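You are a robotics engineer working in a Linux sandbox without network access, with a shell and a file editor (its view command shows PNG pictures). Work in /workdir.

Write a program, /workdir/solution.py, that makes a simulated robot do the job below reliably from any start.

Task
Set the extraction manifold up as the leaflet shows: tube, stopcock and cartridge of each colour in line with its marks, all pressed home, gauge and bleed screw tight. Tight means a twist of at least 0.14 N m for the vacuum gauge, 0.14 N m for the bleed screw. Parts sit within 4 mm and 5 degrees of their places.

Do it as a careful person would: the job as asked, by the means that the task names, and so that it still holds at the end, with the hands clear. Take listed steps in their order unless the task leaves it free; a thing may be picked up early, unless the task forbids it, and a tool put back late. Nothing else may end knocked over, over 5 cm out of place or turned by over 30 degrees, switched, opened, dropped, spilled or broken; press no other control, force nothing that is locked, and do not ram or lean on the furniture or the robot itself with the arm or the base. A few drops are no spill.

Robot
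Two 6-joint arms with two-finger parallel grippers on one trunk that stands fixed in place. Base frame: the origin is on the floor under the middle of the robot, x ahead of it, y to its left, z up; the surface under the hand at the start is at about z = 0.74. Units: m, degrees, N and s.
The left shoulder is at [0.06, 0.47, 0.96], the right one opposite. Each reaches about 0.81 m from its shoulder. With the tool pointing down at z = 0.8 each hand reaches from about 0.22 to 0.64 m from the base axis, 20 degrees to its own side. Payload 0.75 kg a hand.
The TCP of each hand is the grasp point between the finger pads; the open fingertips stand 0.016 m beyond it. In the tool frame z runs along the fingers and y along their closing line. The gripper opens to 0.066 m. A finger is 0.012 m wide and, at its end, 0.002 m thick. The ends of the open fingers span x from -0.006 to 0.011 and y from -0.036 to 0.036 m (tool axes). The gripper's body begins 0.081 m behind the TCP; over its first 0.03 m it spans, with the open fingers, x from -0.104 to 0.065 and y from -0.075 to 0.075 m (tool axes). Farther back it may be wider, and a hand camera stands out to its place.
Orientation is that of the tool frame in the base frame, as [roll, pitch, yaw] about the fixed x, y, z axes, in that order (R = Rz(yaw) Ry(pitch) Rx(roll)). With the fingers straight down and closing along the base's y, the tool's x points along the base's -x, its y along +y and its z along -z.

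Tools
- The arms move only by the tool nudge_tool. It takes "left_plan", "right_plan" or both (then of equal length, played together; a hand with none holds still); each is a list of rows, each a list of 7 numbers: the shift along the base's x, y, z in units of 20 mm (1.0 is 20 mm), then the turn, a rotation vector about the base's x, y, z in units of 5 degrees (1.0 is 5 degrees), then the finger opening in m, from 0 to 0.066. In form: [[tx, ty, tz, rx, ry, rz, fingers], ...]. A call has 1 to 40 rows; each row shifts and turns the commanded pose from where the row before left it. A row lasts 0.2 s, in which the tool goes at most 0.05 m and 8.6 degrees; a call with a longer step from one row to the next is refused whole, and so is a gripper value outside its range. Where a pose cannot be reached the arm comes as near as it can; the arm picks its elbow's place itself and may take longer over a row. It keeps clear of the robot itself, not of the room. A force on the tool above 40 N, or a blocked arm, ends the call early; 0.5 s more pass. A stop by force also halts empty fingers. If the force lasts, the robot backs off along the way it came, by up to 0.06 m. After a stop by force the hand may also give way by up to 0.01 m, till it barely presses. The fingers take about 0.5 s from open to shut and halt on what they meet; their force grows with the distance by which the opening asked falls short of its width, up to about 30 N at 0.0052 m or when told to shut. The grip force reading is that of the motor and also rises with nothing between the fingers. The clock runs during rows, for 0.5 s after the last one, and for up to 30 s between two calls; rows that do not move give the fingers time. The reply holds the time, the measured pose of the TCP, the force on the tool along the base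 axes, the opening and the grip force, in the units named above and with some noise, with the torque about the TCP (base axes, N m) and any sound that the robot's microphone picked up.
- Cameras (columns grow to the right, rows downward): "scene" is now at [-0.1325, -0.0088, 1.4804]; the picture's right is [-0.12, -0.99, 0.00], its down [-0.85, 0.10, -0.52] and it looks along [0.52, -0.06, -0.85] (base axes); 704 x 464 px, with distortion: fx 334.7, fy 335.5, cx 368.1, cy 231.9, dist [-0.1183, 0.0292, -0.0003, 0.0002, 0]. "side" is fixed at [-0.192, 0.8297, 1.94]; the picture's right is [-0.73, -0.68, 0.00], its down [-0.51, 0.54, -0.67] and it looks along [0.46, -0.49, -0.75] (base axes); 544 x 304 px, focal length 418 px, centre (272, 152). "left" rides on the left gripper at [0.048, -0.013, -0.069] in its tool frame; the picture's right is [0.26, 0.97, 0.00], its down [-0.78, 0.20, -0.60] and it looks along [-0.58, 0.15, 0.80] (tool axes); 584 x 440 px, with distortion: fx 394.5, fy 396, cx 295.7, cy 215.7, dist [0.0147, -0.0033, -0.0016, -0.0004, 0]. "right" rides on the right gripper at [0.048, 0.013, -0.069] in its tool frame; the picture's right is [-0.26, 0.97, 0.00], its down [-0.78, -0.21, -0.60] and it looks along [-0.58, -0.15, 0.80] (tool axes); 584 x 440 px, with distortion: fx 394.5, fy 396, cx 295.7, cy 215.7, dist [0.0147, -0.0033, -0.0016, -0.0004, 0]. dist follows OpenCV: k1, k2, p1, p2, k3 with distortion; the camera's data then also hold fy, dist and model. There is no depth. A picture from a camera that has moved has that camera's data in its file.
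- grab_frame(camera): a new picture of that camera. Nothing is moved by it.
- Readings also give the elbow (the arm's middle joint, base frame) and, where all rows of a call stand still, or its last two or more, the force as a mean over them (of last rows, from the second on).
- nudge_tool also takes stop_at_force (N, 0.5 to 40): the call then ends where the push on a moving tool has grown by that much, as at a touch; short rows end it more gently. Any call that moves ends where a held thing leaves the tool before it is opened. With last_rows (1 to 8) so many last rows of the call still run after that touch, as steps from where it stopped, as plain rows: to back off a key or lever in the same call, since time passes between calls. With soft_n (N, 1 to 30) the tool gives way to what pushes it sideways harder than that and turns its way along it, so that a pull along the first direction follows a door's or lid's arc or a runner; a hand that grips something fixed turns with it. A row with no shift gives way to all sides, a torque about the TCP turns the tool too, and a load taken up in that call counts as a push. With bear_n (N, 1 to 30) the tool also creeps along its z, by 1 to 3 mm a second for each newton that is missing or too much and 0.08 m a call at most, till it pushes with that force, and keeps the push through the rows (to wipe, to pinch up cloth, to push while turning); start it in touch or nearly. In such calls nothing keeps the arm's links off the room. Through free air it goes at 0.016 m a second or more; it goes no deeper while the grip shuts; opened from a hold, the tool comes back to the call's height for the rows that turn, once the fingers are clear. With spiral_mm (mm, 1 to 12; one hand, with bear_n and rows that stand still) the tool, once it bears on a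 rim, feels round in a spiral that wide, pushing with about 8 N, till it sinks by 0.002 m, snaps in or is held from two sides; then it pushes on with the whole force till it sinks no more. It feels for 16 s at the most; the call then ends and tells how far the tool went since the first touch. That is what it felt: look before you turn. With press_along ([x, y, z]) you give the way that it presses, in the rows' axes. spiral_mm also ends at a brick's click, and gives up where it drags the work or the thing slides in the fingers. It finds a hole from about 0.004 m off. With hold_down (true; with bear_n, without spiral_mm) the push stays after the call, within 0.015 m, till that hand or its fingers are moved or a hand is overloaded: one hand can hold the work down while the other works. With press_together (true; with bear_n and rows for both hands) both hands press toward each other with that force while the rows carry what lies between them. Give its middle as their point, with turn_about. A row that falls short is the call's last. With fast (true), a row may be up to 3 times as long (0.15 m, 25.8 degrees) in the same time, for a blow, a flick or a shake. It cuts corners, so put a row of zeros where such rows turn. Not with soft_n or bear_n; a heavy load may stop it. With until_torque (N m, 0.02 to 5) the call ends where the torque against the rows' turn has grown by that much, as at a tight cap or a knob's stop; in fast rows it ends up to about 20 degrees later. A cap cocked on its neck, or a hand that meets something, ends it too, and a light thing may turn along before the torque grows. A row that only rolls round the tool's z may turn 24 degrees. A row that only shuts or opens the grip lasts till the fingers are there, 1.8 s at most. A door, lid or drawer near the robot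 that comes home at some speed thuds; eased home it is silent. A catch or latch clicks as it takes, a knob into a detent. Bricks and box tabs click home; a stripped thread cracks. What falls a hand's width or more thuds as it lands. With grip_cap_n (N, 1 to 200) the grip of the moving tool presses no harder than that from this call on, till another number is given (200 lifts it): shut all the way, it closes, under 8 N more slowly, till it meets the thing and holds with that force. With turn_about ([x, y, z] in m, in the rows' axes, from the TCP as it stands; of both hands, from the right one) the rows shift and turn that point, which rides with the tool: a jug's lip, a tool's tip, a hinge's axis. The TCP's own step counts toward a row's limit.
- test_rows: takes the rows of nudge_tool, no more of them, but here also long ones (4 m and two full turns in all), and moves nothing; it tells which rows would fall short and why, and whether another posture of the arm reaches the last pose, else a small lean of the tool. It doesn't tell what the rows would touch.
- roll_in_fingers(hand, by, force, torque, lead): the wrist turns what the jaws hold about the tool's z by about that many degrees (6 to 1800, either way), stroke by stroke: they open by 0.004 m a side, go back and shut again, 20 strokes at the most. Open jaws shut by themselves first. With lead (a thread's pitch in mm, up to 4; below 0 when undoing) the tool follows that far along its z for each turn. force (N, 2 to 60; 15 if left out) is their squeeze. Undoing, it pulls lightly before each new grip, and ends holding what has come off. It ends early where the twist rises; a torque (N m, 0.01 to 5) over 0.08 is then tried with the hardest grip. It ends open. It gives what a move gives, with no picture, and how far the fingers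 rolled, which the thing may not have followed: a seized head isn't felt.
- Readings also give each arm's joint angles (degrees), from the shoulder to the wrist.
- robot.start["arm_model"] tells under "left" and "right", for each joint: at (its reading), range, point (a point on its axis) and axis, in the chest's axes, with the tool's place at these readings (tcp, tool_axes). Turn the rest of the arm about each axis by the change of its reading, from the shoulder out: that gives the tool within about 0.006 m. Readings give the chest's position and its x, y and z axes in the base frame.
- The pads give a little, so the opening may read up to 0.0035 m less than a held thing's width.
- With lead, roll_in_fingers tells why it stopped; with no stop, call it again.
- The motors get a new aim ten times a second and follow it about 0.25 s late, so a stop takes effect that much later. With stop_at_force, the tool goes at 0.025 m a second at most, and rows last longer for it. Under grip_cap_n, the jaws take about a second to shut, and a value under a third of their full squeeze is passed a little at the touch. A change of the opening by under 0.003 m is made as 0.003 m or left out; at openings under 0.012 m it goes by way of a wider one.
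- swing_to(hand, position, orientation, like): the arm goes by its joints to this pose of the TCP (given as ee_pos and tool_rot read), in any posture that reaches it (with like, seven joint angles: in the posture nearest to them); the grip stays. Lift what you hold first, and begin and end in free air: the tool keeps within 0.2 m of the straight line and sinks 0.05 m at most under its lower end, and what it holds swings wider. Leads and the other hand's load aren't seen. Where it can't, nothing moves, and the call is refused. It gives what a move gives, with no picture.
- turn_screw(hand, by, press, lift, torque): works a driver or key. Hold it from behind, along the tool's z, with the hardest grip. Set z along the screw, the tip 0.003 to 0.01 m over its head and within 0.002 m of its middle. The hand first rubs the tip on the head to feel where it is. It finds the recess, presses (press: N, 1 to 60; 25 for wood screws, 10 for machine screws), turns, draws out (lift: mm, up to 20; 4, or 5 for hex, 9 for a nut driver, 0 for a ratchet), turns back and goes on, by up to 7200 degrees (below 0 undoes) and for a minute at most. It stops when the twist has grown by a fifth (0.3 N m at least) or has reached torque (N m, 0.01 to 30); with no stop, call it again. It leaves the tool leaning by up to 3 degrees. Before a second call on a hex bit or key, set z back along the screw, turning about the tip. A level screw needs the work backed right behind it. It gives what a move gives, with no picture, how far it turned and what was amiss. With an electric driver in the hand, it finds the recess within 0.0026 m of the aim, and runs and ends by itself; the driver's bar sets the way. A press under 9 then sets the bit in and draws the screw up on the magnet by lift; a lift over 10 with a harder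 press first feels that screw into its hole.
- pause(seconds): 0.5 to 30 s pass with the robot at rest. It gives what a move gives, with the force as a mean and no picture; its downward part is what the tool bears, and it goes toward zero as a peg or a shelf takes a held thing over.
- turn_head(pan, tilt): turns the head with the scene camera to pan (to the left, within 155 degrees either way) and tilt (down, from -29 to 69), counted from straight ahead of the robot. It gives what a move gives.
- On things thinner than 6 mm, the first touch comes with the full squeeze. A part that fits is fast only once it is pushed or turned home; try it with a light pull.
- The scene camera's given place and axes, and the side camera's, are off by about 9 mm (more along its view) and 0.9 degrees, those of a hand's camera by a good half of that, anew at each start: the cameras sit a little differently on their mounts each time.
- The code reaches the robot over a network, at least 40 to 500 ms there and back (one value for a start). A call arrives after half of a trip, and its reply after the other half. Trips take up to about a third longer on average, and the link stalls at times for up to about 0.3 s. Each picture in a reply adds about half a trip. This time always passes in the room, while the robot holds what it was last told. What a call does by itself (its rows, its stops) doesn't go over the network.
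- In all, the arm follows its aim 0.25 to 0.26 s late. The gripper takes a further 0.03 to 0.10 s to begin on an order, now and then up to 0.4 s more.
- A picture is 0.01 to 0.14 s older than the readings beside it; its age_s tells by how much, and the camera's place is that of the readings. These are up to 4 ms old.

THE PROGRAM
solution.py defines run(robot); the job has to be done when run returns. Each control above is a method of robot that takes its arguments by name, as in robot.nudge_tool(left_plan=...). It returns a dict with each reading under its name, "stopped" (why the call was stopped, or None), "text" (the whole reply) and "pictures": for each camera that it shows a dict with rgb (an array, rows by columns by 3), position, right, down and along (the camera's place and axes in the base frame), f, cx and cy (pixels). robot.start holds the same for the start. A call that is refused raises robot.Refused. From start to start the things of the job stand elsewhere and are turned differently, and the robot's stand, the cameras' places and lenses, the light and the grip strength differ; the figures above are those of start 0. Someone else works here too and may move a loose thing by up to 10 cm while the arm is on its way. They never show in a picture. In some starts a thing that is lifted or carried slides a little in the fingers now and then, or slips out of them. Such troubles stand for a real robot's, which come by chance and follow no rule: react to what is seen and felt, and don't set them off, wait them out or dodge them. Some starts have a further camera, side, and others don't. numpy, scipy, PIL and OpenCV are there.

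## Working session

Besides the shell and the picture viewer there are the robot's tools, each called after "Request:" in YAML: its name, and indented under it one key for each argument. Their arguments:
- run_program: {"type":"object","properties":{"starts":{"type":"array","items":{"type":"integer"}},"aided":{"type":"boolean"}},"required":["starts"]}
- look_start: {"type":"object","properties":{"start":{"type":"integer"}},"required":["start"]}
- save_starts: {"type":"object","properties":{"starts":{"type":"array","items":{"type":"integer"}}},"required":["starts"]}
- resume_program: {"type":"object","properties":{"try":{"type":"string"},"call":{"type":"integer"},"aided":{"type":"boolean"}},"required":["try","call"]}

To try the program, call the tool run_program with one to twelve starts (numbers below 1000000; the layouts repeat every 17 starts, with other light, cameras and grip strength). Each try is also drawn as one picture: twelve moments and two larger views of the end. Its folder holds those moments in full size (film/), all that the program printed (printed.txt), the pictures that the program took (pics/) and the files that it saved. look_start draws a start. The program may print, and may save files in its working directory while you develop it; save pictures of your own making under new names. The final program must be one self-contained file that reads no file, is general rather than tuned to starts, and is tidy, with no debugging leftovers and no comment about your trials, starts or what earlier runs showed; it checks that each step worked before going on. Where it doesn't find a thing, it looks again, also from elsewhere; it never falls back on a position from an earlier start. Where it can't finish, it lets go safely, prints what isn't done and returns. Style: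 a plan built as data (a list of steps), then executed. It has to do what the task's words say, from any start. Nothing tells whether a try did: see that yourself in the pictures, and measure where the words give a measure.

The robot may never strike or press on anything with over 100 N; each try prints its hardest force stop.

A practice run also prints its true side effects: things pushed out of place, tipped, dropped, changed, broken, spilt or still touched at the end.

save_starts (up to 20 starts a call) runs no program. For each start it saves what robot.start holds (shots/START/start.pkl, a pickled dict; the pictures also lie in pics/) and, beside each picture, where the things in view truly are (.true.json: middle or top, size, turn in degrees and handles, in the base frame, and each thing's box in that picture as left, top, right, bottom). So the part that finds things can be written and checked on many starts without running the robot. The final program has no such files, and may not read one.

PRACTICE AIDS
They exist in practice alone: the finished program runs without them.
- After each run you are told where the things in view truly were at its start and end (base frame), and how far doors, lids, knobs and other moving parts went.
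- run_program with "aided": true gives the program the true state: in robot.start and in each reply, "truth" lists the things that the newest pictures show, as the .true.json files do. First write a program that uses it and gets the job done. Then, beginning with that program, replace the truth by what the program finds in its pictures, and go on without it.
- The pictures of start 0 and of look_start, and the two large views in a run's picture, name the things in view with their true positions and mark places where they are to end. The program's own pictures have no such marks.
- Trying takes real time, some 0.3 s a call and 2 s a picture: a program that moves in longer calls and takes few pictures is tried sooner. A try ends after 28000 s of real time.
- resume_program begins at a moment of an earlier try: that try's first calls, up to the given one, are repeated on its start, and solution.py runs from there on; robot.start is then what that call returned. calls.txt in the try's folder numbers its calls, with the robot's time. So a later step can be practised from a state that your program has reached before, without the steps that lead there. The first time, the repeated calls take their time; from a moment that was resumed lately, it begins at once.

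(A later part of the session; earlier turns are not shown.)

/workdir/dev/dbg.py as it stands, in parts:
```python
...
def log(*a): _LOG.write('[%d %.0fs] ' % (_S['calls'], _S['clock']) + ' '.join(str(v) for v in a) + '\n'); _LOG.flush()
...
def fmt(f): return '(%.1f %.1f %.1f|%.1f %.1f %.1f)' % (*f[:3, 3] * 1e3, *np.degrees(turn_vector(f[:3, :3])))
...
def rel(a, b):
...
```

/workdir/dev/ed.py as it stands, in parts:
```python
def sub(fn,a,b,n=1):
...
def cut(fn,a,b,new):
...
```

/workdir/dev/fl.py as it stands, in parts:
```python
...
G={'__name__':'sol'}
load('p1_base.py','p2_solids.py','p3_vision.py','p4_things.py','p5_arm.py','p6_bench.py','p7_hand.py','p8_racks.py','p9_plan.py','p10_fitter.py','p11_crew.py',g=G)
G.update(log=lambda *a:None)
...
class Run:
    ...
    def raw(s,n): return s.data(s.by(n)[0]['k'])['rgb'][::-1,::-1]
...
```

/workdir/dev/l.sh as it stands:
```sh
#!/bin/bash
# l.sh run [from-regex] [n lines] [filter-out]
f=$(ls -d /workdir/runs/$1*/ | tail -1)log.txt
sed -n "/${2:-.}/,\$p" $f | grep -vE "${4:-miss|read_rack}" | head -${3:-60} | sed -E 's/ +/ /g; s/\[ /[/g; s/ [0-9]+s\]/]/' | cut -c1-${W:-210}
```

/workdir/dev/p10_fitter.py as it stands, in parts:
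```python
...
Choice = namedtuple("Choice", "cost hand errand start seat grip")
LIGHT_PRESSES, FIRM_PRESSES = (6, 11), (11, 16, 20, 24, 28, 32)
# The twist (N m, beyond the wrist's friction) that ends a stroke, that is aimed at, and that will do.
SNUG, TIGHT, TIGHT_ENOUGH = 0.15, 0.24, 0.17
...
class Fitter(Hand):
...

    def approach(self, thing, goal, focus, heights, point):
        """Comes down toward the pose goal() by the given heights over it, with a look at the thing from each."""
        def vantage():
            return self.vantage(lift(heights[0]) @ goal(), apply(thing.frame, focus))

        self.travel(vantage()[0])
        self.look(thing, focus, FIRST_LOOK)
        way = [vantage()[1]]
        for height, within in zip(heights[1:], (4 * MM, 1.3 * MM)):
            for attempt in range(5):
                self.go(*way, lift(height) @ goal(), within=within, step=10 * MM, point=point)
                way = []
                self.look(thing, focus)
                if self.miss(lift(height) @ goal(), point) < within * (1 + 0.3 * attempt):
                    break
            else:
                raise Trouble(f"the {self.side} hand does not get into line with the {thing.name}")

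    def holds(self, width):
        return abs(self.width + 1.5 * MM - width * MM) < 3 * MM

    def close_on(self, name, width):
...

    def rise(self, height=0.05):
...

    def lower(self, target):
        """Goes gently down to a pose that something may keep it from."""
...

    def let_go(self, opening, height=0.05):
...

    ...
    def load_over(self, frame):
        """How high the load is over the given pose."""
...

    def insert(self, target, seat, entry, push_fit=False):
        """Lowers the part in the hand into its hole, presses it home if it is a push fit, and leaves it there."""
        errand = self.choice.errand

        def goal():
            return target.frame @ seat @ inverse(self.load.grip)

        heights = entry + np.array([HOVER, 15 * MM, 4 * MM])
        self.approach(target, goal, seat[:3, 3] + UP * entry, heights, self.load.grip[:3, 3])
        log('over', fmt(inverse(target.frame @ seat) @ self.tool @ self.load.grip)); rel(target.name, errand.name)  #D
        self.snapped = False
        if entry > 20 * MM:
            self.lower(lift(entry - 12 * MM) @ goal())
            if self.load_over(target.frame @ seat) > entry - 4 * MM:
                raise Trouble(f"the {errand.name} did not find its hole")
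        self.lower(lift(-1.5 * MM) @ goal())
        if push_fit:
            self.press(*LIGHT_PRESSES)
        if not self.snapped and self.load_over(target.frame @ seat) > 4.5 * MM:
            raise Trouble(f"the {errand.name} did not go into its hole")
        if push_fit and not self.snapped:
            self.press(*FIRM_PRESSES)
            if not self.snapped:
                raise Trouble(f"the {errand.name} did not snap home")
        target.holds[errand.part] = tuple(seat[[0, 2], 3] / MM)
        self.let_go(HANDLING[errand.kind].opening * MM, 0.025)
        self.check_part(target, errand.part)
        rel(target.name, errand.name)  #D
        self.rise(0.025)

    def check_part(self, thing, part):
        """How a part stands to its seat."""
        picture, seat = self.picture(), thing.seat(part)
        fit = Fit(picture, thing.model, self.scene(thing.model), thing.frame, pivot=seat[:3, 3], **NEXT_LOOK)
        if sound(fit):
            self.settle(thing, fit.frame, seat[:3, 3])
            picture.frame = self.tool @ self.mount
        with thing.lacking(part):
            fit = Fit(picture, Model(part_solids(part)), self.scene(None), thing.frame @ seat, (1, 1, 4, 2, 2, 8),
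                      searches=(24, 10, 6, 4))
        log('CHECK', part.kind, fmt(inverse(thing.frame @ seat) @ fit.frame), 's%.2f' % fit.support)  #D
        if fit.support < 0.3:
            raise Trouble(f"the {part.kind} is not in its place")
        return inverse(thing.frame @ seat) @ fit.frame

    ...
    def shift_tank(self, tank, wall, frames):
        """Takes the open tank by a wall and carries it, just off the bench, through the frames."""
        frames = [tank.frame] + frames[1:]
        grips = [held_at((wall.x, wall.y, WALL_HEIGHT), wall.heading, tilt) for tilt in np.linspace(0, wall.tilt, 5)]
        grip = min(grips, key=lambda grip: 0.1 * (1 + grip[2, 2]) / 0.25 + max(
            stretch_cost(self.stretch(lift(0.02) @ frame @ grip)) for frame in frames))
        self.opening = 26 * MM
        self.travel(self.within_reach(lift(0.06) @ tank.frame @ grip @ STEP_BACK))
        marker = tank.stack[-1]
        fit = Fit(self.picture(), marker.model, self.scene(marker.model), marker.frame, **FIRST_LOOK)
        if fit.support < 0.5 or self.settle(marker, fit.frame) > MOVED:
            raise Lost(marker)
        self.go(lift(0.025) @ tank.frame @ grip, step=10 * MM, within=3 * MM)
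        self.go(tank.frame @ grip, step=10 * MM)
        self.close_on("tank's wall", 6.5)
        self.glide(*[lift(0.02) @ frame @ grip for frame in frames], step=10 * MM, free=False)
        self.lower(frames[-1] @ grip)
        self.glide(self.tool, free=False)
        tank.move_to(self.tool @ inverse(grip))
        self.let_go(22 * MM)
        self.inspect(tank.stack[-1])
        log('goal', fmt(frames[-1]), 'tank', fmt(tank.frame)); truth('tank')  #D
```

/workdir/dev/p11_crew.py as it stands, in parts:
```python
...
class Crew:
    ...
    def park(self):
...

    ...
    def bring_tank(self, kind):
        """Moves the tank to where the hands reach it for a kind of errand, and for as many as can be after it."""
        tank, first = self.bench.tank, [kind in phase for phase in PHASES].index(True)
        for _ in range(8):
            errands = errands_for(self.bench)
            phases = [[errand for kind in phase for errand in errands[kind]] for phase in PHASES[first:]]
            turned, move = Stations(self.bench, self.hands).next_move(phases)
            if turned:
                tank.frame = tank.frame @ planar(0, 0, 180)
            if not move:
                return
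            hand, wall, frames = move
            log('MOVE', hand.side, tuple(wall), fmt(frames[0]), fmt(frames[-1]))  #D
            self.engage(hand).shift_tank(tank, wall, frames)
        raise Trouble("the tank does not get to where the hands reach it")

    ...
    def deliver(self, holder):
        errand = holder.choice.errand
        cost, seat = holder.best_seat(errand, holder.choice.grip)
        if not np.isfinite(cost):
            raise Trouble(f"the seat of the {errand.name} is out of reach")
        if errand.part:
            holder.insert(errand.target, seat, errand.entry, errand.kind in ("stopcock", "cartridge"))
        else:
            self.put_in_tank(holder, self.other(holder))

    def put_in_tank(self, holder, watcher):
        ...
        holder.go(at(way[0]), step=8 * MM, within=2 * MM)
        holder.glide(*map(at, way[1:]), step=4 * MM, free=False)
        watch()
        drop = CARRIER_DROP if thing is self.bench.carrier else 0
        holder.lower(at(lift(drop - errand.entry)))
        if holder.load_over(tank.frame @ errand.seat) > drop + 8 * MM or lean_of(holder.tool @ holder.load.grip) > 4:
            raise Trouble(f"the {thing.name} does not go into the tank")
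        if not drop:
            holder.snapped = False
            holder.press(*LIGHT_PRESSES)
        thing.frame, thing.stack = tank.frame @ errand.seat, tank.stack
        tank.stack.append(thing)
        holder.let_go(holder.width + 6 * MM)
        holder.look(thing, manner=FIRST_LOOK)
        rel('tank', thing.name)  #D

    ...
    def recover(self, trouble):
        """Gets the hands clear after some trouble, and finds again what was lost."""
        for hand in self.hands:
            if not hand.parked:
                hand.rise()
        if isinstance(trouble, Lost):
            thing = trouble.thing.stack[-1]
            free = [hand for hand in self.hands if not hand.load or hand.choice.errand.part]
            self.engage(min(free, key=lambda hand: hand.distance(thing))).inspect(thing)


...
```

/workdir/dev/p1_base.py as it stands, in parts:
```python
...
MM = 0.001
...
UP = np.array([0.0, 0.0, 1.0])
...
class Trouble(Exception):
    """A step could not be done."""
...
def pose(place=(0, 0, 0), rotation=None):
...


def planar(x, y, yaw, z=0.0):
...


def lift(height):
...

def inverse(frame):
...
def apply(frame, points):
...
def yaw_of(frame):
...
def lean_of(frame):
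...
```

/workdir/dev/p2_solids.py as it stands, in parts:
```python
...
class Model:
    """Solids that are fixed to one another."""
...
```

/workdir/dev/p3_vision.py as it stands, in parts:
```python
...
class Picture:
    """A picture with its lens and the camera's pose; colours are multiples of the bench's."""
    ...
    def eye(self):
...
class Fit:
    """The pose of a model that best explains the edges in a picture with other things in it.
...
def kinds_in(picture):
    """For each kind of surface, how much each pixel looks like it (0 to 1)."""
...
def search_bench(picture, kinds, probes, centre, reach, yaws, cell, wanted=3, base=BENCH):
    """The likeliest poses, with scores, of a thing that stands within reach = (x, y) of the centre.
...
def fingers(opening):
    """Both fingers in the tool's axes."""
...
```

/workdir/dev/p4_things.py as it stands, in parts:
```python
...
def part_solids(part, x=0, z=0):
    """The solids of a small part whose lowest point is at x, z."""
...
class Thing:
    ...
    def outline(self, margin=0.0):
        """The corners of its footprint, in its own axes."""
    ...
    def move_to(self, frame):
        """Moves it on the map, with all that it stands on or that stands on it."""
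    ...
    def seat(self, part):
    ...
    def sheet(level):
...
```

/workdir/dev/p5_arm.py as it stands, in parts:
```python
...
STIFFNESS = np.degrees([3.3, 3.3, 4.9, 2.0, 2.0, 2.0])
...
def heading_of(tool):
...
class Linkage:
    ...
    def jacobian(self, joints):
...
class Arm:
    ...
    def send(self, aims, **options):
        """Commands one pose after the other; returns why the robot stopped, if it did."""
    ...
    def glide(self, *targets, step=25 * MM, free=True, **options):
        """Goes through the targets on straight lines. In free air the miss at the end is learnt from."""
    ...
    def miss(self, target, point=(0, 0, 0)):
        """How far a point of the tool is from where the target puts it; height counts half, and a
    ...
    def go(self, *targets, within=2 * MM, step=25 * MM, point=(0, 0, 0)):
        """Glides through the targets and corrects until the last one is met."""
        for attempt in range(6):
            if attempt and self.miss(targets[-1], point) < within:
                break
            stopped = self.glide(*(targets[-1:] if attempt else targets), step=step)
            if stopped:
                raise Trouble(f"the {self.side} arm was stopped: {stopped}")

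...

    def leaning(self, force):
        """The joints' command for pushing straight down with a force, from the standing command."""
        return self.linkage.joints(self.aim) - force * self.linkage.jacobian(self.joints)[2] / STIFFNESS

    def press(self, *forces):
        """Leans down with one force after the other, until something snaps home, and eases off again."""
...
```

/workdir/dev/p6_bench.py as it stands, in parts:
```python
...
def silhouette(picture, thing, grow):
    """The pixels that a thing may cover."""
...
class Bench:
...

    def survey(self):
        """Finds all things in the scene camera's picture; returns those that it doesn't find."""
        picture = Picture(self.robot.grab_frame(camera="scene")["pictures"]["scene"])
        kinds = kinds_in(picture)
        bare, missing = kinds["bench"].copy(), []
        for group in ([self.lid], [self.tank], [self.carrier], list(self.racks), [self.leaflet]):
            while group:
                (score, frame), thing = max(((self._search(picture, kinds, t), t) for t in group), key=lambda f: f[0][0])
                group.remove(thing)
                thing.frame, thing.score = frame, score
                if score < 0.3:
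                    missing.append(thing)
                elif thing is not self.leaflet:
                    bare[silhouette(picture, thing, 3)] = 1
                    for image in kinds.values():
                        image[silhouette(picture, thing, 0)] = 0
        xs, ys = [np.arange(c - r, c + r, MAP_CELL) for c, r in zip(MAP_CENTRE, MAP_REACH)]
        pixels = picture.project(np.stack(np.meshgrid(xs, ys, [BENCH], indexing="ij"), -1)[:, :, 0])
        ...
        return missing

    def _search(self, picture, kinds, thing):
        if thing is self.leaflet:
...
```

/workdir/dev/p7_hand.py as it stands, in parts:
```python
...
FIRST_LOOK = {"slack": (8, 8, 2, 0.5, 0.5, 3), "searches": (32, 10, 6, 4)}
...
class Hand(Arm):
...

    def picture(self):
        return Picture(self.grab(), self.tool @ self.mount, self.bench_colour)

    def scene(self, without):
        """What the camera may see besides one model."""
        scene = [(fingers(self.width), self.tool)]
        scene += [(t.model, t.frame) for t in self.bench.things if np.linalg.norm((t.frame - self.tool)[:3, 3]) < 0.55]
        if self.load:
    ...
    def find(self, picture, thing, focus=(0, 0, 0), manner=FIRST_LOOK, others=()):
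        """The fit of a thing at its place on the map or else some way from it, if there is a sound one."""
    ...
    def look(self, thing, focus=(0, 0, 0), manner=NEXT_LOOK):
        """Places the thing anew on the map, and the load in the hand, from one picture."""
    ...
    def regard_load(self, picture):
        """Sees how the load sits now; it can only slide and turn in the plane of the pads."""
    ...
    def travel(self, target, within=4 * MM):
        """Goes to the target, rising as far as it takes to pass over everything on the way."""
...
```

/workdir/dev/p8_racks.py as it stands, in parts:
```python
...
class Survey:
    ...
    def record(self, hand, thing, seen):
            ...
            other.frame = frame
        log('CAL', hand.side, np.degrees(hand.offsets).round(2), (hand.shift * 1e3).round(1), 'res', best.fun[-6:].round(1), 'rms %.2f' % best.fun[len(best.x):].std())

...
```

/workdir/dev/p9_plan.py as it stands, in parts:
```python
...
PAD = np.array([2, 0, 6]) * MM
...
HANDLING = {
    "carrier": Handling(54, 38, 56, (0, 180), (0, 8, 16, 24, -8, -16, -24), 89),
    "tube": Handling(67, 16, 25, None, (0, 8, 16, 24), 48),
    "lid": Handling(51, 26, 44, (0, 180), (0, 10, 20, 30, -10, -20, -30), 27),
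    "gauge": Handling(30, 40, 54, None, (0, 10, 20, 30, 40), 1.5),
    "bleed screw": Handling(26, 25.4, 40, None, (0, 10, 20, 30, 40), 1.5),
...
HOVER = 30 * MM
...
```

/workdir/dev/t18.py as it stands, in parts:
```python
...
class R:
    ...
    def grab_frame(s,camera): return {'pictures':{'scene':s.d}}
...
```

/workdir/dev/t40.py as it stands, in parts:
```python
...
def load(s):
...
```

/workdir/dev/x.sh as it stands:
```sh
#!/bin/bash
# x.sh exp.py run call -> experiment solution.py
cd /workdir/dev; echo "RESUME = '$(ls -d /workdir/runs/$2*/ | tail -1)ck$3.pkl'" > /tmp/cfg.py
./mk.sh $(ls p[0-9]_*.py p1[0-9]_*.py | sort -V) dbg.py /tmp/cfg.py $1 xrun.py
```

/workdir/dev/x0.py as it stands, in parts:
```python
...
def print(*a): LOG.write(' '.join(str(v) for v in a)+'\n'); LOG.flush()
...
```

Request:
resume_program:
  try: "030_start2"
  call: 561
  aided: true

```text
start 2: the program ran to its end; ended at 1583 s after 112 calls; force stops 0; side effects: none; picture: runs/032_start2/film.png
truly, at the start (base frame, m): manifold tank middle [0.387, -0.079, 0.787], turned -160.0 degrees; tube carrier middle [0.265, 0.291, 0.782], turned -86.0 degrees; manifold lid middle [0.296, -0.337, 0.765], turned -88.0 degrees; red collection tube middle [0.42, 0.253, 0.781], turned -63.0 degrees; yellow collection tube middle [0.37, 0.352, 0.781], turned -63.0 degrees; green collection tube middle [0.436, 0.22, 0.781], turned -63.0 degrees; blue collection tube middle [0.386, 0.319, 0.781], turned -63.0 degrees; purple collection tube middle [0.403, 0.286, 0.781], turned -63.0 degrees; red stopcock middle [0.41, -0.357, 0.766], turned -96.0 degrees; red cartridge middle [0.515, 0.328, 0.781], turned -87.0 degrees; yellow stopcock middle [0.405, -0.394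, 0.766], turned -96.0 degrees; yellow cartridge middle [0.521, 0.217, 0.781], turned -87.0 degrees; green stopcock middle [0.418, -0.284, 0.766], turned -96.0 degrees; green cartridge middle [0.517, 0.291, 0.781], turned -87.0 degrees; blue stopcock middle [0.401, -0.431, 0.766], turned -96.0 degrees; blue cartridge middle [0.513, 0.365, 0.781], turned -87.0 degrees
truly, at the end (base frame, m): manifold tank middle [0.31, -0.029, 0.787], turned -91.0 degrees; tube carrier middle [0.311, -0.028, 0.788], turned -91.0 degrees; manifold lid middle [0.31, -0.035, 0.832], turned -91.0 degrees; red stopcock middle [0.306, 0.038, 0.867], turned -86.0 degrees; red cartridge middle [0.514, 0.328, 0.781], turned -88.0 degrees; yellow stopcock middle [0.306, 0.004, 0.867], turned -88.0 degrees; yellow cartridge middle [0.193, 0.118, 0.054], turned -76.0 degrees; green stopcock middle [0.305, -0.029, 0.867], turned -93.0 degrees; green cartridge middle [0.309, -0.03, 0.915], turned -77.0 degrees; blue stopcock middle [0.305, -0.063, 0.867], turned -92.0 degrees; blue cartridge middle [0.309, -0.063, 0.914], turned -102.0 degrees; purple stopcock middle [0.304, -0.097, 0.867], turned -93.0 degrees; purple cartridge middle [0.308, -0.098, 0.917], turned -61.0 degrees; vacuum gauge middle [0.311, 0.087, 0.867], turned -19.0 degrees; bleed screw middle [0.308, -0.145, 0.864], turned 27.0 degrees; stopcock holder middle [0.416, -0.358, 0.748], turned -96.0 degrees
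```

```bash
cd /workdir/dev; W=200 ./l.sh 032 '=====' 120 'miss|regard|go<|fetch'
```

```text
[562] ===== purple cartridge left (0, 0) tilt 28 turns 0 30
[573] fit p189 find<look<approach<experiment s0.94 w0.93 d0.99 n198 ch [-3. 1.2 1.1] [-0.5 -0.2 -0.5]
[575] fit p190 look<approach<experiment s0.72 w0.58 d1.36 n35 ch [0.1 -0.3 -0.1] [-0.1 -0. 0.1]
[577] fit p191 look<approach<experiment s0.75 w0.59 d1.27 n58 ch [-0. 0. -0.2] [-0. -0. 0.1]
[577] SEE over (-0.9 -0.9 12.1|0.1 -0.0 -0.2) slid (0.4 -0.0 0.6|-0.0 0.3 0.1)
[578] nudge l 2 experiment {'bear_n': 10, 'spiral_mm': 4, 'press_along': [0, 0, -1]} F [7.2 -6.4 9.5] w14.2 z945.9 the left tool went since the first touch: [-0.0035, 0.004, -0.0037]
[579] SEE spiral rel (-1.7 -0.6 4.6|1.0 -3.0 0.5) slid (2.5 0.2 0.9|0.2 -0.8 0.0)
[580] nudge l 3 experiment F [7.3 -5.1 9.2] w14.2 z945.9
[581] nudge l 5 press<experiment F [3.2 9. 18.5] w14.2 z945.9
[582] nudge l 5 press<experiment F [6. -2.1 29.5] w14.2 z945.7
[583] nudge l 5 press<experiment F [3.3 3.6 31.9] w14.2 z944.1
[584] nudge l 5 press<experiment F [1.8 5.2 36.7] w14.1 z944.0
[585] nudge l 4 press<experiment F [4.3 2.8 5.9] w14.2 z943.8
[586] SEE pressed rel (-1.7 -0.4 4.4|1.3 -7.8 0.1) slid (6.4 0.3 2.8|0.4 -6.7 -0.5)
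[586] NOSNAP
[590] fit p194 check_part<experiment s0.63 w0.29 d0.83 n194 ch [-0.1 -0.2 -0.4] [-0.2 -0. 0.1]
[590] fit p194 check_part<experiment s0.69 w0.56 d1.53 n94 ch [0.3 -0.5 1.7] [3. 2.7 -0. ]
[590] CHECK cartridge (0.3 -0.5 1.7|3.0 2.7 -0.0) s0.69
[591] ===== blue cartridge left (2.5, 0) tilt 20 turns 45 30
[603] fit p199 find<look<approach<experiment s0.90 w0.72 d0.91 n231 ch [-0.5 -0.2 0.1] [-0.5 -0.3 -0.1]
[605] fit p200 look<approach<experiment s0.78 w0.58 d1.03 n158 ch [0.5 -0.2 -0.4] [-0.1 -0.1 0.2]
[607] fit p201 look<approach<experiment s0.79 w0.57 d0.99 n172 ch [0.1 0.1 -0.2] [-0.1 -0.1 0. ]
[607] SEE over (2.4 -0.7 13.8|-0.2 -0.4 0.2) slid (0.5 -0.0 0.9|0.1 -1.1 -0.1)
[608] nudge l 2 experiment {'bear_n': 10, 'spiral_mm': 4, 'press_along': [0, 0, -1]} F [0.7 0.1 12.3] w13.9 z945.6 the left tool went since the first touch: [-0.0011, 0.0037, -0.0044]
[609] SEE spiral rel (-1.1 0.1 6.6|0.2 1.1 0.5) slid (-2.1 0.2 2.3|0.3 1.5 -0.2)
[610] nudge l 3 experiment F [0.8 0.8 12.3] w13.9 z945.5
[611] nudge l 5 press<experiment F [-2.5 8.6 16.8] w13.9 z941.0 heard: snap
[612] nudge l 3 press<experiment F [1.5 0.7 11.7] w13.9 z940.8
[613] SEE pressed rel (-1.4 -0.1 1.7|0.1 1.7 0.5) slid (-1.9 0.1 2.1|0.2 1.5 -0.2)
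[616] fit p204 check_part<experiment s0.70 w0.16 d0.73 n349 ch [-0.5 0.2 -0.2] [-0.2 -0.1 -0. ]
[616] fit p204 check_part<experiment s0.78 w0.68 d1.07 n104 ch [-0.3 -0.1 2.1] [-0. 0.1 -0. ]
[616] CHECK cartridge (-0.3 -0.1 2.1|-0.0 0.1 -0.0) s0.78
[617] ===== green cartridge left (-2.5, 0) tilt 10 turns 30 30
[631] fit p209 find<look<approach<experiment s0.90 w0.70 d0.97 n178 ch [-2.3 1.1 0.7] [-0.4 -0.2 0.1]
[633] fit p210 look<approach<experiment s0.90 w0.85 d0.86 n195 ch [0.4 -0.4 -0. ] [-0.1 -0.1 0.2]
[635] fit p211 look<approach<experiment s0.89 w0.81 d0.80 n199 ch [0.1 -0.2 0.3] [-0.1 -0.1 -0. ]
[635] SEE over (-1.7 -0.3 12.4|0.0 -0.0 -0.2) slid (-1.5 0.2 0.5|0.0 0.7 0.2)
[636] nudge l 2 experiment {'bear_n': 10, 'spiral_mm': 4, 'press_along': [0, 0, -1]} F [4.9 -5.1 18.3] w13.9 z943.3 the left tool went since the first touch: [-0.0027, 0.0027, -0.0049]
[637] SEE spiral rel (-2.3 -0.9 3.4|0.1 -2.1 0.9) slid (-0.1 0.2 1.0|-0.1 0.1 0.2)
[638] nudge l 3 experiment F [5.3 -3.8 18.6] w13.9 z943.3
[639] nudge l 5 press<experiment F [4.2 -6.8 30.2] w13.9 z940.7 heard: snap
[640] nudge l 3 press<experiment F [-1.6 9.2 9.1] w13.9 z940.7
[641] SEE pressed rel (-1.2 -1.2 0.6|0.1 -2.6 1.0) slid (0.5 0.3 0.8|-0.2 -0.5 0.2)
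[644] fit p214 check_part<experiment s0.72 w0.35 d0.45 n353 ch [0.7 -0.3 0.3] [-0.3 -0.1 -0. ]
[644] fit p214 check_part<experiment s0.60 w0.46 d1.53 n82 ch [0.1 -0.5 -1.4] [1.9 0.8 0. ]
[644] CHECK cartridge (0.1 -0.5 -1.4|1.9 0.8 0.0) s0.60
[645] ===== yellow cartridge left (0, 2.5) tilt 10 turns 60 30
[657] fit p219 find<look<approach<experiment s0.91 w0.65 d1.02 n176 ch [-0.3 0. 0.2] [-0.4 -0.2 -0.2]
[659] fit p220 look<approach<experiment s0.92 w0.91 d0.86 n192 ch [0.7 -0.2 -0.1] [-0.1 -0.1 0.2]
[661] fit p221 look<approach<experiment s0.90 w0.90 d0.80 n194 ch [0.1 -0.1 -0.1] [-0.1 -0.1 0. ]
[661] SEE over (-0.4 2.9 10.0|0.2 0.2 -0.1) slid (-0.6 0.0 1.2|-0.1 0.7 0.4)
[662] nudge l 2 experiment {'bear_n': 10, 'spiral_mm': 4, 'press_along': [0, 0, -1]} F [-7. 8.4 8.6] w13.9 z946.5 the left tool went since the first touch: [-0.0013, 0.0034, -0.0025]
[663] SEE spiral rel (-0.5 3.0 7.9|-0.1 -1.8 -0.0) slid (1.8 -0.0 1.6|-0.2 -0.6 0.5)
[664] nudge l 3 experiment F [-7.5 8.9 8.5] w13.9 z946.5
[665] nudge l 5 press<experiment F [-4. 3.1 23.6] w13.9 z946.1
[666] nudge l 5 press<experiment F [-6.2 7.2 25.1] w13.9 z946.1
[667] nudge l 5 press<experiment F [-7.3 9.9 24.8] w13.9 z937.8
[668] nudge l 5 press<experiment F [-7.9 10.4 23.7] w14.1 z928.1
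[669] nudge l 3 press<experiment F [-9.8 12.2 8.7] w13.9 z927.7
[670] SEE pressed rel (4.9 4.5 -2.8|-0.1 -4.7 -1.1) slid (10.3 0.8 9.9|0.1 -6.2 -0.1)
[670] NOSNAP
[673] fit p224 check_part<experiment s0.73 w0.23 d0.56 n227 ch [0.6 1.1 -0.8] [-0.1 0. -0.2]
[673] fit p224 check_part<experiment s0.14 w0.07 d1.89 n58 ch [-0.1 0.1 0. ] [-0.2 0.1 -0. ]
[673] CHECK cartridge (-0.1 0.1 0.0|-0.2 0.1 -0.0) s0.14
[673] CRASH Traceback (most recent call last):
 File "solution.py", line 2061, in run
 try: experiment(crew)
 ~~~~~~~~~~^^^^^^
 File "solution.py", line 2047, in experiment
 h.let_go(26 * MM, 0.025); h.check_part(lid, errand.part); h.rise(0.025)
 ~~~~~~~~~~~~^^^^^^^^^^^^^^^^^^
 File "solution.py", line 1661, in check_part
 raise Trouble(f"the {part.kind} is not in its place")
<run_path>.Trouble: the cartridge is not in its place
```

```bash
cd /workdir/dev && W=170 ./l.sh 030_start4 'CK 37 ' 30 'miss|read_rack'; python - <<'E'
from fl import *
L=Run('030_start4'); ns=sorted({r['n'] for r in L.fits if r['call']>37})[:6]; print(ns)
sheet([cv2.resize(L.raw(n),None,fx=.9,fy=.9,interpolation=cv2.INTER_AREA) for n in ns],3)
E
```

```text
[37] CK 37 step 1
[37] MOVE right (0, 36, 180, 28, 1.0) (466.7 -133.1 740.0|-0.0 -0.0 -93.2) (306.7 -53.1 740.0|-0.0 -0.0 -93.2)
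[38] nudge r 22 go<travel<shift_tank<bring_tank F [2.5 0.4 3.9] w26.0 z893.6
[39] fit p19 shift_tank<bring_tank s0.12 w0.02 d7.56 n149 ch [0.3 -4.1 -0.3] [-0.1 -0. 2.9]
[39] TROUBLE Lost the tank was not found @ shift_tank:1734<bring_tank:1819
[39] TRUE manifold tank [0.39, -0.133, 0.787] -95.0 0 [0.74, 0.835]
[40] nudge r 8 go<rise<recover F [-1.1 -0.6 -4.9] w26.0 z925.7
[41] nudge r 21 go<travel<seek<inspect F [6.1 7.7 -0.6] w66.0 z953.3
[42] fit p20 find<seek<inspect<recover s0.28 w0.01 d2.89 n315 ch [0.1 -3.4 -0.3] [0. 0.1 -1.9]
[42] fit p20 find<seek<inspect<recover s0.26 w0.01 d2.97 n323 ch [-2.4 17.1 1.6] [-0.2 0.2 -4.8]
[42] fit p20 find<seek<inspect<recover s0.29 w0.02 d4.33 n307 ch [0.7 19.2 1.2] [-0.2 -0. 1. ]
[42] fit p20 find<seek<inspect<recover s0.31 w0.02 d3.19 n314 ch [-0.8 10. 0.7] [-0.1 0.2 -7.7]
[43] nudge r 9 go<travel<seek<inspect F [0. 1.1 4.6] w66.0 z945.4
[44] fit p21 find<seek<inspect<recover s0.25 w0.02 d5.71 n316 ch [-0.7 -3.7 -0.2] [0. 0.1 -1.9]
[44] fit p21 find<seek<inspect<recover s0.09 w0.00 d2.58 n287 ch [-3.5 -11.3 -0. ] [0. -0. 3.8]
[44] fit p21 find<seek<inspect<recover s0.06 w0.01 d2.69 n295 ch [-6.1 -6.7 0.4] [0. 0. 2.7]
[44] fit p21 find<seek<inspect<recover s0.27 w0.06 d3.20 n312 ch [4.8 12.6 0.6] [-0.1 0.2 -7.7]
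[45] nudge r 14 go<travel<seek<inspect F [-3. -8.9 -0.7] w66.0 z945.4
[46] fit p22 find<seek<inspect<recover s0.30 w0.06 d2.05 n371 ch [-0.5 -4.7 -0. ] [0. 0. -1.8]
[46] fit p22 find<seek<inspect<recover s0.30 w0.05 d1.66 n381 ch [1.7 17.5 1. ] [-0.2 -0. 1.1]
[46] fit p22 find<seek<inspect<recover s0.28 w0.04 d3.04 n364 ch [1.4 -3.3 -0.1] [0.1 -0.4 12.6]
[46] fit p22 find<seek<inspect<recover s0.28 w0.00 d3.93 n330 ch [-1.6 14.3 1. ] [-0.1 -0. 1.1]
[46] TROUBLE Lost the tank was not found @ seek:1704<inspect:1707<recover:1913
[46] TRUE manifold tank [0.39, -0.133, 0.787] -95.0 0 [0.74, 0.835]
[47] nudge r 8 go<rise<recover F [0.6 0.1 -5.7] w66.0 z992.3
[48] nudge r 10 go<travel<seek<inspect F [1. 1.5 4.7] w66.0 z948.0
[49] fit p23 find<seek<inspect<recover s0.26 w0.01 d3.08 n329 ch [-0.3 -3. -0.1] [0. 0.1 -2. ]
[49] fit p23 find<seek<inspect<recover s0.25 w0.02 d2.67 n334 ch [-1.3 20. 1.6] [-0.2 0.2 -4.9]
[49] fit p23 find<seek<inspect<recover s0.27 w0.00 d4.31 n309 ch [0.9 17.4 1.2] [-0.1 0.2 -4.9]
[49] fit p23 find<seek<inspect<recover s0.26 w0.01 d3.05 n333 ch [-1.1 -8.3 -0.5] [0.1 0.1 -4.9]
[19, 20, 21, 22, 23, 24]
```

View /tmp/a.png

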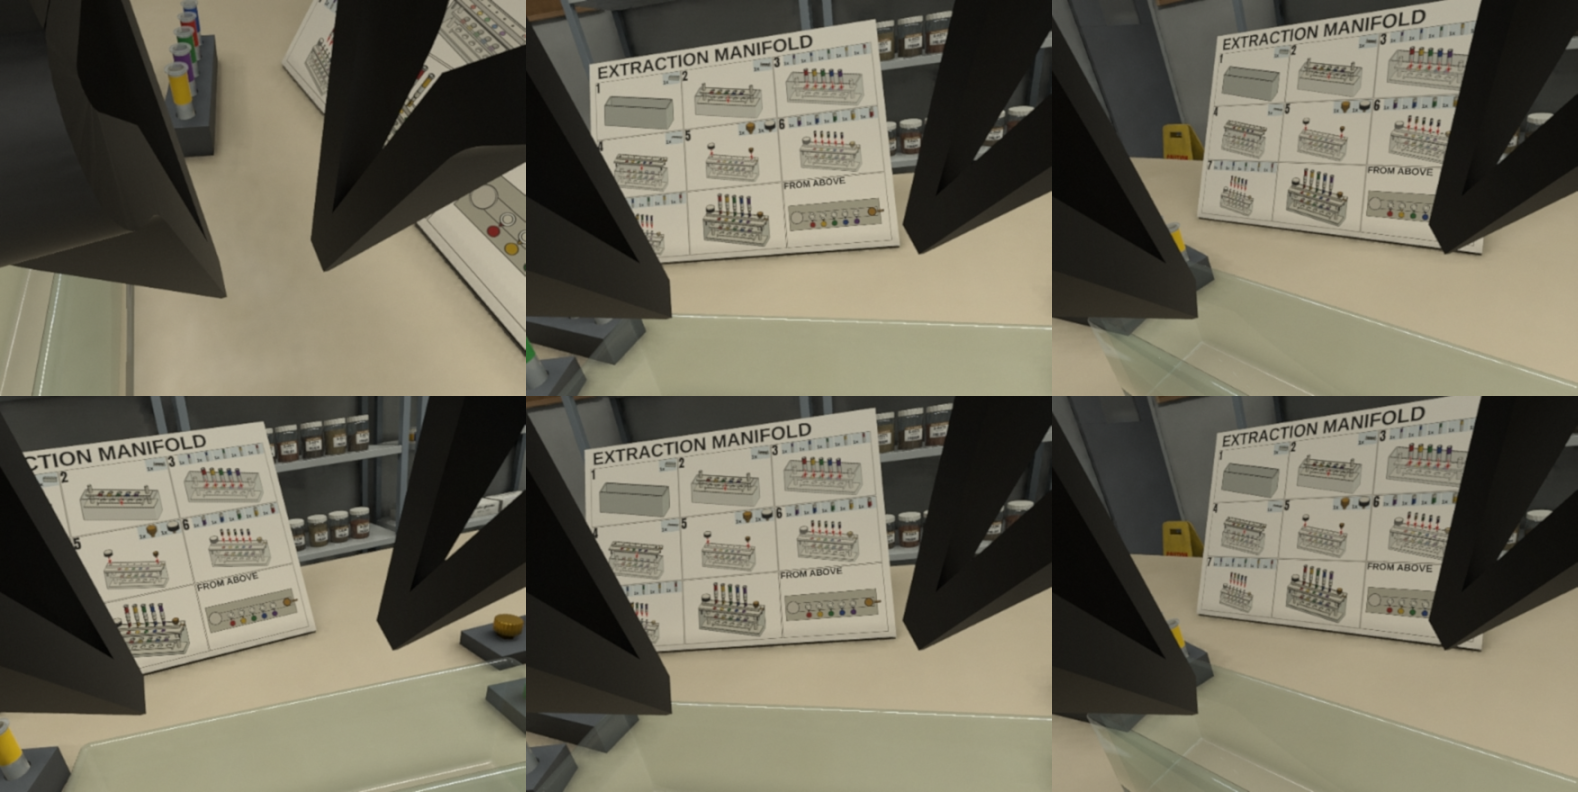

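```bash
cd /workdir/dev && mkdir -p bak6 && cp p*_*.py dbg.py drun.py bak6/ && python - <<'E'
from ed import *
cut('p5_arm.py','    def leaning(self, force):',None,'''    def flex(self, force):
        """How far the joints give when the tool pushes straight down with a force."""
        return -force * self.linkage.jacobian(self.joints)[2] / STIFFNESS

    def push(self, tool, force):
        """Leans down at a pose with a force, the shoulder leading, and eases off again."""
        joints = self.linkage.joints(tool) + self.sag + self.play * np.eye(6)[1]
        self.send([self.linkage.tool(joints + self.flex(share * force)) for share in (0, 0.35, 0.7, 1, 1, 1)])
        self.ease()

    def ease(self):
        self.send([self.linkage.tool(self.joints + self.sag - 0.3 * self.play * np.eye(6)[1])] * 2)

    def roll(self, angles, force=0.0, **options):
        """Rolls the wrist clockwise through the angles; returns whether it was stopped, and the twist it feels."""
        joints = self.linkage.joints(self.aim) + self.flex(force)
        stopped = self.send([self.linkage.tool(joints + np.eye(6)[5] * np.radians(a)) for a in angles], **options)
        return stopped, -np.dot(self.reply[self.side + "_torque"], self.tool[:3, 2])
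''')
sub('p6_bench.py','''    def survey(self):
        """Finds all things in the scene camera's picture; returns those that it doesn't find."""
        picture = Picture(self.robot.grab_frame(camera="scene")["pictures"]["scene"])
''','''    def picture(self):
        return Picture(self.robot.grab_frame(camera="scene")["pictures"]["scene"])

    def survey(self):
        """Finds all things in the scene camera's picture; returns those that it doesn't find."""
        picture = self.picture()
''')
sub('p6_bench.py','''    def _search(self''','''    def locate(self, thing):
        """Looks round the place of a thing with the scene camera, and follows it on the map if it has moved."""
        picture = self.picture()
        kinds = kinds_in(picture)
        for other in self.things:
            if other not in thing.stack + [self.leaflet, self.tank]:
                for image in kinds.values():
                    image[silhouette(picture, other, 0)] = 0
        score, frame = search_bench(picture, kinds, thing.probes, thing.frame[:2, 3], (0.14, 0.14),
                                    yaw_of(thing.frame) + np.arange(-40, 41, 2), 3 * MM, 1, thing.frame[2, 3])[0]
        log('LOCATE', thing.name, score, fmt(frame))  #D
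        if score > 0.3 and np.linalg.norm(apply(frame, thing.outline()) - apply(thing.frame, thing.outline()), axis=1).max() > 0.025:
            thing.move_to(frame)

    def _search(self''')
sub('p11_crew.py','''            thing = trouble.thing.stack[-1]
''','''            thing = trouble.thing.stack[-1]
            self.park()
            self.bench.locate(thing)
''')
sub('p11_crew.py','''            holder.snapped = False
            holder.press(*LIGHT_PRESSES)
''','''            holder.push(holder.tool, 12)
''')
sub('p11_crew.py','''holder.insert(errand.target, seat, errand.entry, errand.kind in ("stopcock", "cartridge"))''','''holder.insert(errand.target, seat)''')
sub('p10_fitter.py','''LIGHT_PRESSES, FIRM_PRESSES = (6, 11), (11, 16, 20, 24, 28, 32)
''','''# The forces (N) tried on a push fit: while it is held, and then with the fingertips on its top.
HELD_PRESSES, TOP_PRESSES = (8, 15, 21, 26), (22, 27, 32)
# Where a part is set down in search of its hole, one try after the other (mm ahead and to the left).
PECKS = ((-0.4, 0), (-1.4, 0), (-0.4, 1.3), (-0.4, -1.3), (1.0, 0), (-1.8, 1.8), (-1.8, -1.8), (-3, 0))
''')
cut('p10_fitter.py','    def approach(','    def holds(','''    def approach(self, thing, goal, focus, heights, point):
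        """Comes down toward the pose goal() by the given heights over it, with a look at the thing from each."""
        def vantage():
            return self.vantage(lift(heights[0]) @ goal(), apply(thing.frame, focus))

        self.travel(vantage()[0])
        self.look(thing, focus, FIRST_LOOK)
        self.line_up(thing, lambda: lift(heights[1]) @ goal(), focus, point, 4 * MM, vantage()[1])
        self.line_up(thing, lambda: lift(heights[2]) @ goal(), focus, point, 1.3 * MM)

    def line_up(self, thing, goal, focus, point, within, *way):
        """Moves and looks by turns until a point of the tool is where the pose goal() puts it."""
        for attempt in range(5):
            self.go(*way[attempt:], goal(), within=within, step=10 * MM, point=point)
            self.look(thing, focus)
            if self.miss(goal(), point) < within * (1 + 0.3 * attempt):
                return
        raise Trouble(f"the {self.side} hand does not get into line with the {thing.name}")

''')
cut('p10_fitter.py','    def insert(','    def check_part(','''    def insert(self, target, seat):
        """Lowers the part in the hand into its hole, makes it fast there as its kind needs, and leaves it."""
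        errand, shift = self.choice.errand, PECKS[0]
        enter = {"tube": self.slide_in, "stopcock": self.snap_in, "cartridge": self.snap_in}.get(errand.kind, self.thread_in)
        mouth, heights = seat[:3, 3] + UP * errand.entry, errand.entry + np.array([HOVER, 15 * MM, 4 * MM])

        def goal():
            tool = target.frame @ seat @ inverse(self.load.grip)
            return pose(apply(planar(0, 0, heading_of(tool)), np.r_[shift, 0] * MM)) @ tool

        self.approach(target, goal, mouth, heights, self.load.grip[:3, 3])
        self.snapped = False
        for shift in PECKS:
            if shift != PECKS[0]:
                self.line_up(target, lambda: lift(heights[2]) @ goal(), mouth, self.load.grip[:3, 3], 1.3 * MM)
            log('over', shift, fmt(inverse(target.frame @ seat) @ self.tool @ self.load.grip)); rel(target.name, errand.name)  #D
            if enter(errand, seat, goal()):
                break
        else:
            raise Trouble(f"the {errand.name} does not go into its hole")
        rel(target.name, errand.name)  #D
        target.holds[errand.part] = tuple(seat[[0, 2], 3] / MM)
        grip = inverse(self.load.grip)
        self.let_go(HANDLING[errand.kind].opening * MM, 0.025)
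        off = self.check_part(target, errand.part)
        rel(target.name, errand.name)  #D
        if enter == self.snap_in and not self.snapped:
            self.press_top(target, errand.part)
        if errand.kind == "stopcock":
            self.square_handle(target, errand.part, self.choice_grip, off)
        self.rise(0.025)

    def slide_in(self, errand, seat, goal):
        """Lowers a tube through its mouth and down to its seat; tells whether it got there."""
        for height, allowed in ((errand.entry - 12 * MM, errand.entry - 4 * MM), (-1.5 * MM, 4.5 * MM)):
            self.lower(lift(height) @ goal)
            if self.load_over(errand.target.frame @ seat) > allowed:
                self.lower(lift(errand.entry + 5 * MM) @ goal)
                return False
        self.ease()
        return True

    def snap_in(self, errand, seat, goal):
        """Sets a push fit on its hole; if it enters, presses it harder and harder until it snaps home.
        Tells whether it has entered."""
        place, entered = errand.target.frame @ seat, False
        self.lower(lift(-1.5 * MM) @ goal)
        for force in HELD_PRESSES:
            if self.snapped:
                break
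            entered = self.load_over(place) < errand.entry - 3.5 * MM or entered
            rel(errand.target.name, errand.name)  #D
            if not entered and force > HELD_PRESSES[0]:
                entered = self.tug(errand.target, seat)
                if not entered:
                    return False
            upright = pose((self.tool @ self.load.grip)[:3, 3], place[:3, :3]) @ inverse(self.load.grip)
            if self.miss(upright) > 1.2 * MM:
                self.lower(upright)
            self.push(upright, force)
            log('PUSH', force, self.snapped, (self.tool - upright)[:3, 3].round(4) * 1e3)  #D
        self.load_over(place)  #D
        return True

    def thread_in(self, errand, seat, goal):
        """Sets a screw on its hole and gives it a short turn; tells whether the thread has caught."""
        self.lower(lift(-3 * MM) @ goal)
        self.load_over(errand.target.frame @ seat)  #D
        axis = pose((errand.target.frame @ seat)[:3, 3])
        self.lower(axis @ planar(0, 0, -25) @ inverse(axis) @ lift(-3 * MM) @ goal)
        return self.tug(errand.target, seat)

    def tug(self, target, seat):
        """Pulls the part up a little. If its target comes along, it sets both down again and returns True."""
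        before = self.tool
        self.lower(lift(10 * MM) @ before)
        picture, risen = self.picture(), (self.tool - before)[2, 3]
        self.regard_load(picture)
        fit = Fit(picture, target.model, self.scene(target.model), lift(risen / 2) @ target.frame,
                  (1, 1, 5, 1, 1.5, 0.5), seat[:3, 3], (24, 8, 4))
        log('TUG', 'risen %.1f lid %.1f' % (risen * 1e3, risen * 500 + fit.change[2] * 1e3), fmt(inverse(fit.frame @ seat) @ self.tool @ self.load.grip))  #D
        if fit.change[2] < 0:
            return False
        self.lower(before)
        self.push(before, 5)
        return True

    def press_top(self, lid, part):
        """Presses a push fit that stands in its hole home with the tips of the shut fingers."""
        top = apply(lid.seat(part), UP * Model(part_solids(part)).corners[:, 2].max())
        tilt = 180 - lean_of(self.tool)
        tips = np.array([3.5 + min(tilt, 5), 0, 16]) * MM
        rotation = self.tool[:3, :3]

        def goal():
            return pose(apply(lid.frame, top), rotation) @ pose(-tips)

        self.go(lift(0.015) @ goal(), step=10 * MM, within=4 * MM)
        self.grip(0)
        for force in TOP_PRESSES:
            self.line_up(lid, lambda: lift(5 * MM) @ goal(), top, tips, 1.3 * MM)
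            self.lower(goal())
            self.push(self.tool, force)
            log('TOP', force, self.snapped, (self.tool - goal())[:3, 3].round(4) * 1e3)  #D
            if self.snapped:
                break
        self.rise(0.015)
        self.grip(HANDLING[part.kind].opening * MM)
        if not self.snapped:
            raise Trouble(f"the {part.colour} {part.kind} does not snap home")

    def square_handle(self, lid, part, grip, off):
        """Turns a stopcock in its seat until its handle points at its mark."""
        handling = HANDLING[part.kind]
        for _ in range(3):
            if abs(yaw_of(off)) < 2:
                return
            log('SQUARE %.1f' % yaw_of(off))  #D
            place = lid.frame @ lid.seat(part)
            self.go(place @ planar(0, 0, yaw_of(off)) @ grip, step=10 * MM, within=1.2 * MM, point=PAD)
            self.close_on(part.kind, handling.width)
            self.lower(place @ planar(0, 0, -yaw_of(off)) @ inverse(place) @ self.tool)
            self.let_go(handling.opening * MM, 0.025)
            off = self.check_part(lid, part)
            rel('lid', part.colour + ' stopcock')  #D

''')
sub('p10_fitter.py','''        grip = inverse(self.load.grip)
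        self.let_go(HANDLING''','''        grip = self.choice.grip
        self.let_go(HANDLING''')
sub('p10_fitter.py','self.choice_grip, off','grip, off')
sub('p10_fitter.py','''        self.lower(frames[-1] @ grip)
        self.glide(self.tool, free=False)''','''        self.lower(frames[-1] @ grip)
        self.ease()''')
sub('p8_racks.py',"""best.fun[len(best.x):].std())""","""best.fun[len(best.x):].std())  #D""")
sub('p6_bench.py','thing.frame, thing.score = frame, score','thing.frame = frame')
sub('drun.py','range(6)','range(8)')
E
grep -n "leaning\|\.press(" p*.py; ./b.sh 99 030_start2 439
```

```text
(no output)
```

Request:
resume_program:
  try: "030_start2"
  call: 439
  aided: true

```text
start 2: the program ran to its end; ended at 1729 s after 388 calls; force stops 0; side effects: none; picture: runs/033_start2/film.png
truly, at the start (base frame, m): manifold tank middle [0.387, -0.079, 0.787], turned -160.0 degrees; tube carrier middle [0.265, 0.291, 0.782], turned -86.0 degrees; manifold lid middle [0.296, -0.337, 0.765], turned -88.0 degrees; red collection tube middle [0.42, 0.253, 0.781], turned -63.0 degrees; yellow collection tube middle [0.37, 0.352, 0.781], turned -63.0 degrees; green collection tube middle [0.436, 0.22, 0.781], turned -63.0 degrees; blue collection tube middle [0.386, 0.319, 0.781], turned -63.0 degrees; purple collection tube middle [0.403, 0.286, 0.781], turned -63.0 degrees; red stopcock middle [0.41, -0.357, 0.766], turned -96.0 degrees; red cartridge middle [0.515, 0.328, 0.781], turned -87.0 degrees; yellow stopcock middle [0.405, -0.394, 0.766], turned -96.0 degrees; yellow cartridge middle [0.521, 0.217, 0.781], turned -87.0 degrees; green stopcock middle [0.418, -0.284, 0.766], turned -96.0 degrees; green cartridge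 middle [0.517, 0.291, 0.781], turned -87.0 degrees; blue stopcock middle [0.401, -0.431, 0.766], turned -96.0 degrees; blue cartridge middle [0.513, 0.365, 0.781], turned -87.0 degrees
truly, at the end (base frame, m): manifold tank middle [0.31, -0.029, 0.787], turned -91.0 degrees; tube carrier middle [0.311, -0.029, 0.788], turned -91.0 degrees; manifold lid middle [0.309, -0.034, 0.832], turned -91.0 degrees; red stopcock middle [0.306, 0.04, 0.867], turned -88.0 degrees; red cartridge middle [0.31, 0.04, 0.914], turned -150.0 degrees; yellow stopcock middle [0.305, 0.007, 0.867], turned -93.0 degrees; yellow cartridge middle [0.31, 0.006, 0.914], turned -122.0 degrees; green stopcock middle [0.305, -0.027, 0.867], turned -93.0 degrees; green cartridge middle [0.309, -0.028, 0.914], turned -105.0 degrees; blue stopcock middle [0.304, -0.062, 0.867], turned -92.0 degrees; blue cartridge middle [0.308, -0.062, 0.914], turned -106.0 degrees; purple stopcock middle [0.303, -0.096, 0.867], turned -92.0 degrees; purple cartridge middle [0.308, -0.096, 0.914], turned -60.0 degrees; vacuum gauge middle [0.311, 0.088, 0.867], turned -19.0 degrees; bleed screw middle [0.307, -0.144, 0.864], turned 26.0 degrees; stopcock holder middle [0.414, -0.358, 0.748], turned -96.0 degrees
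```

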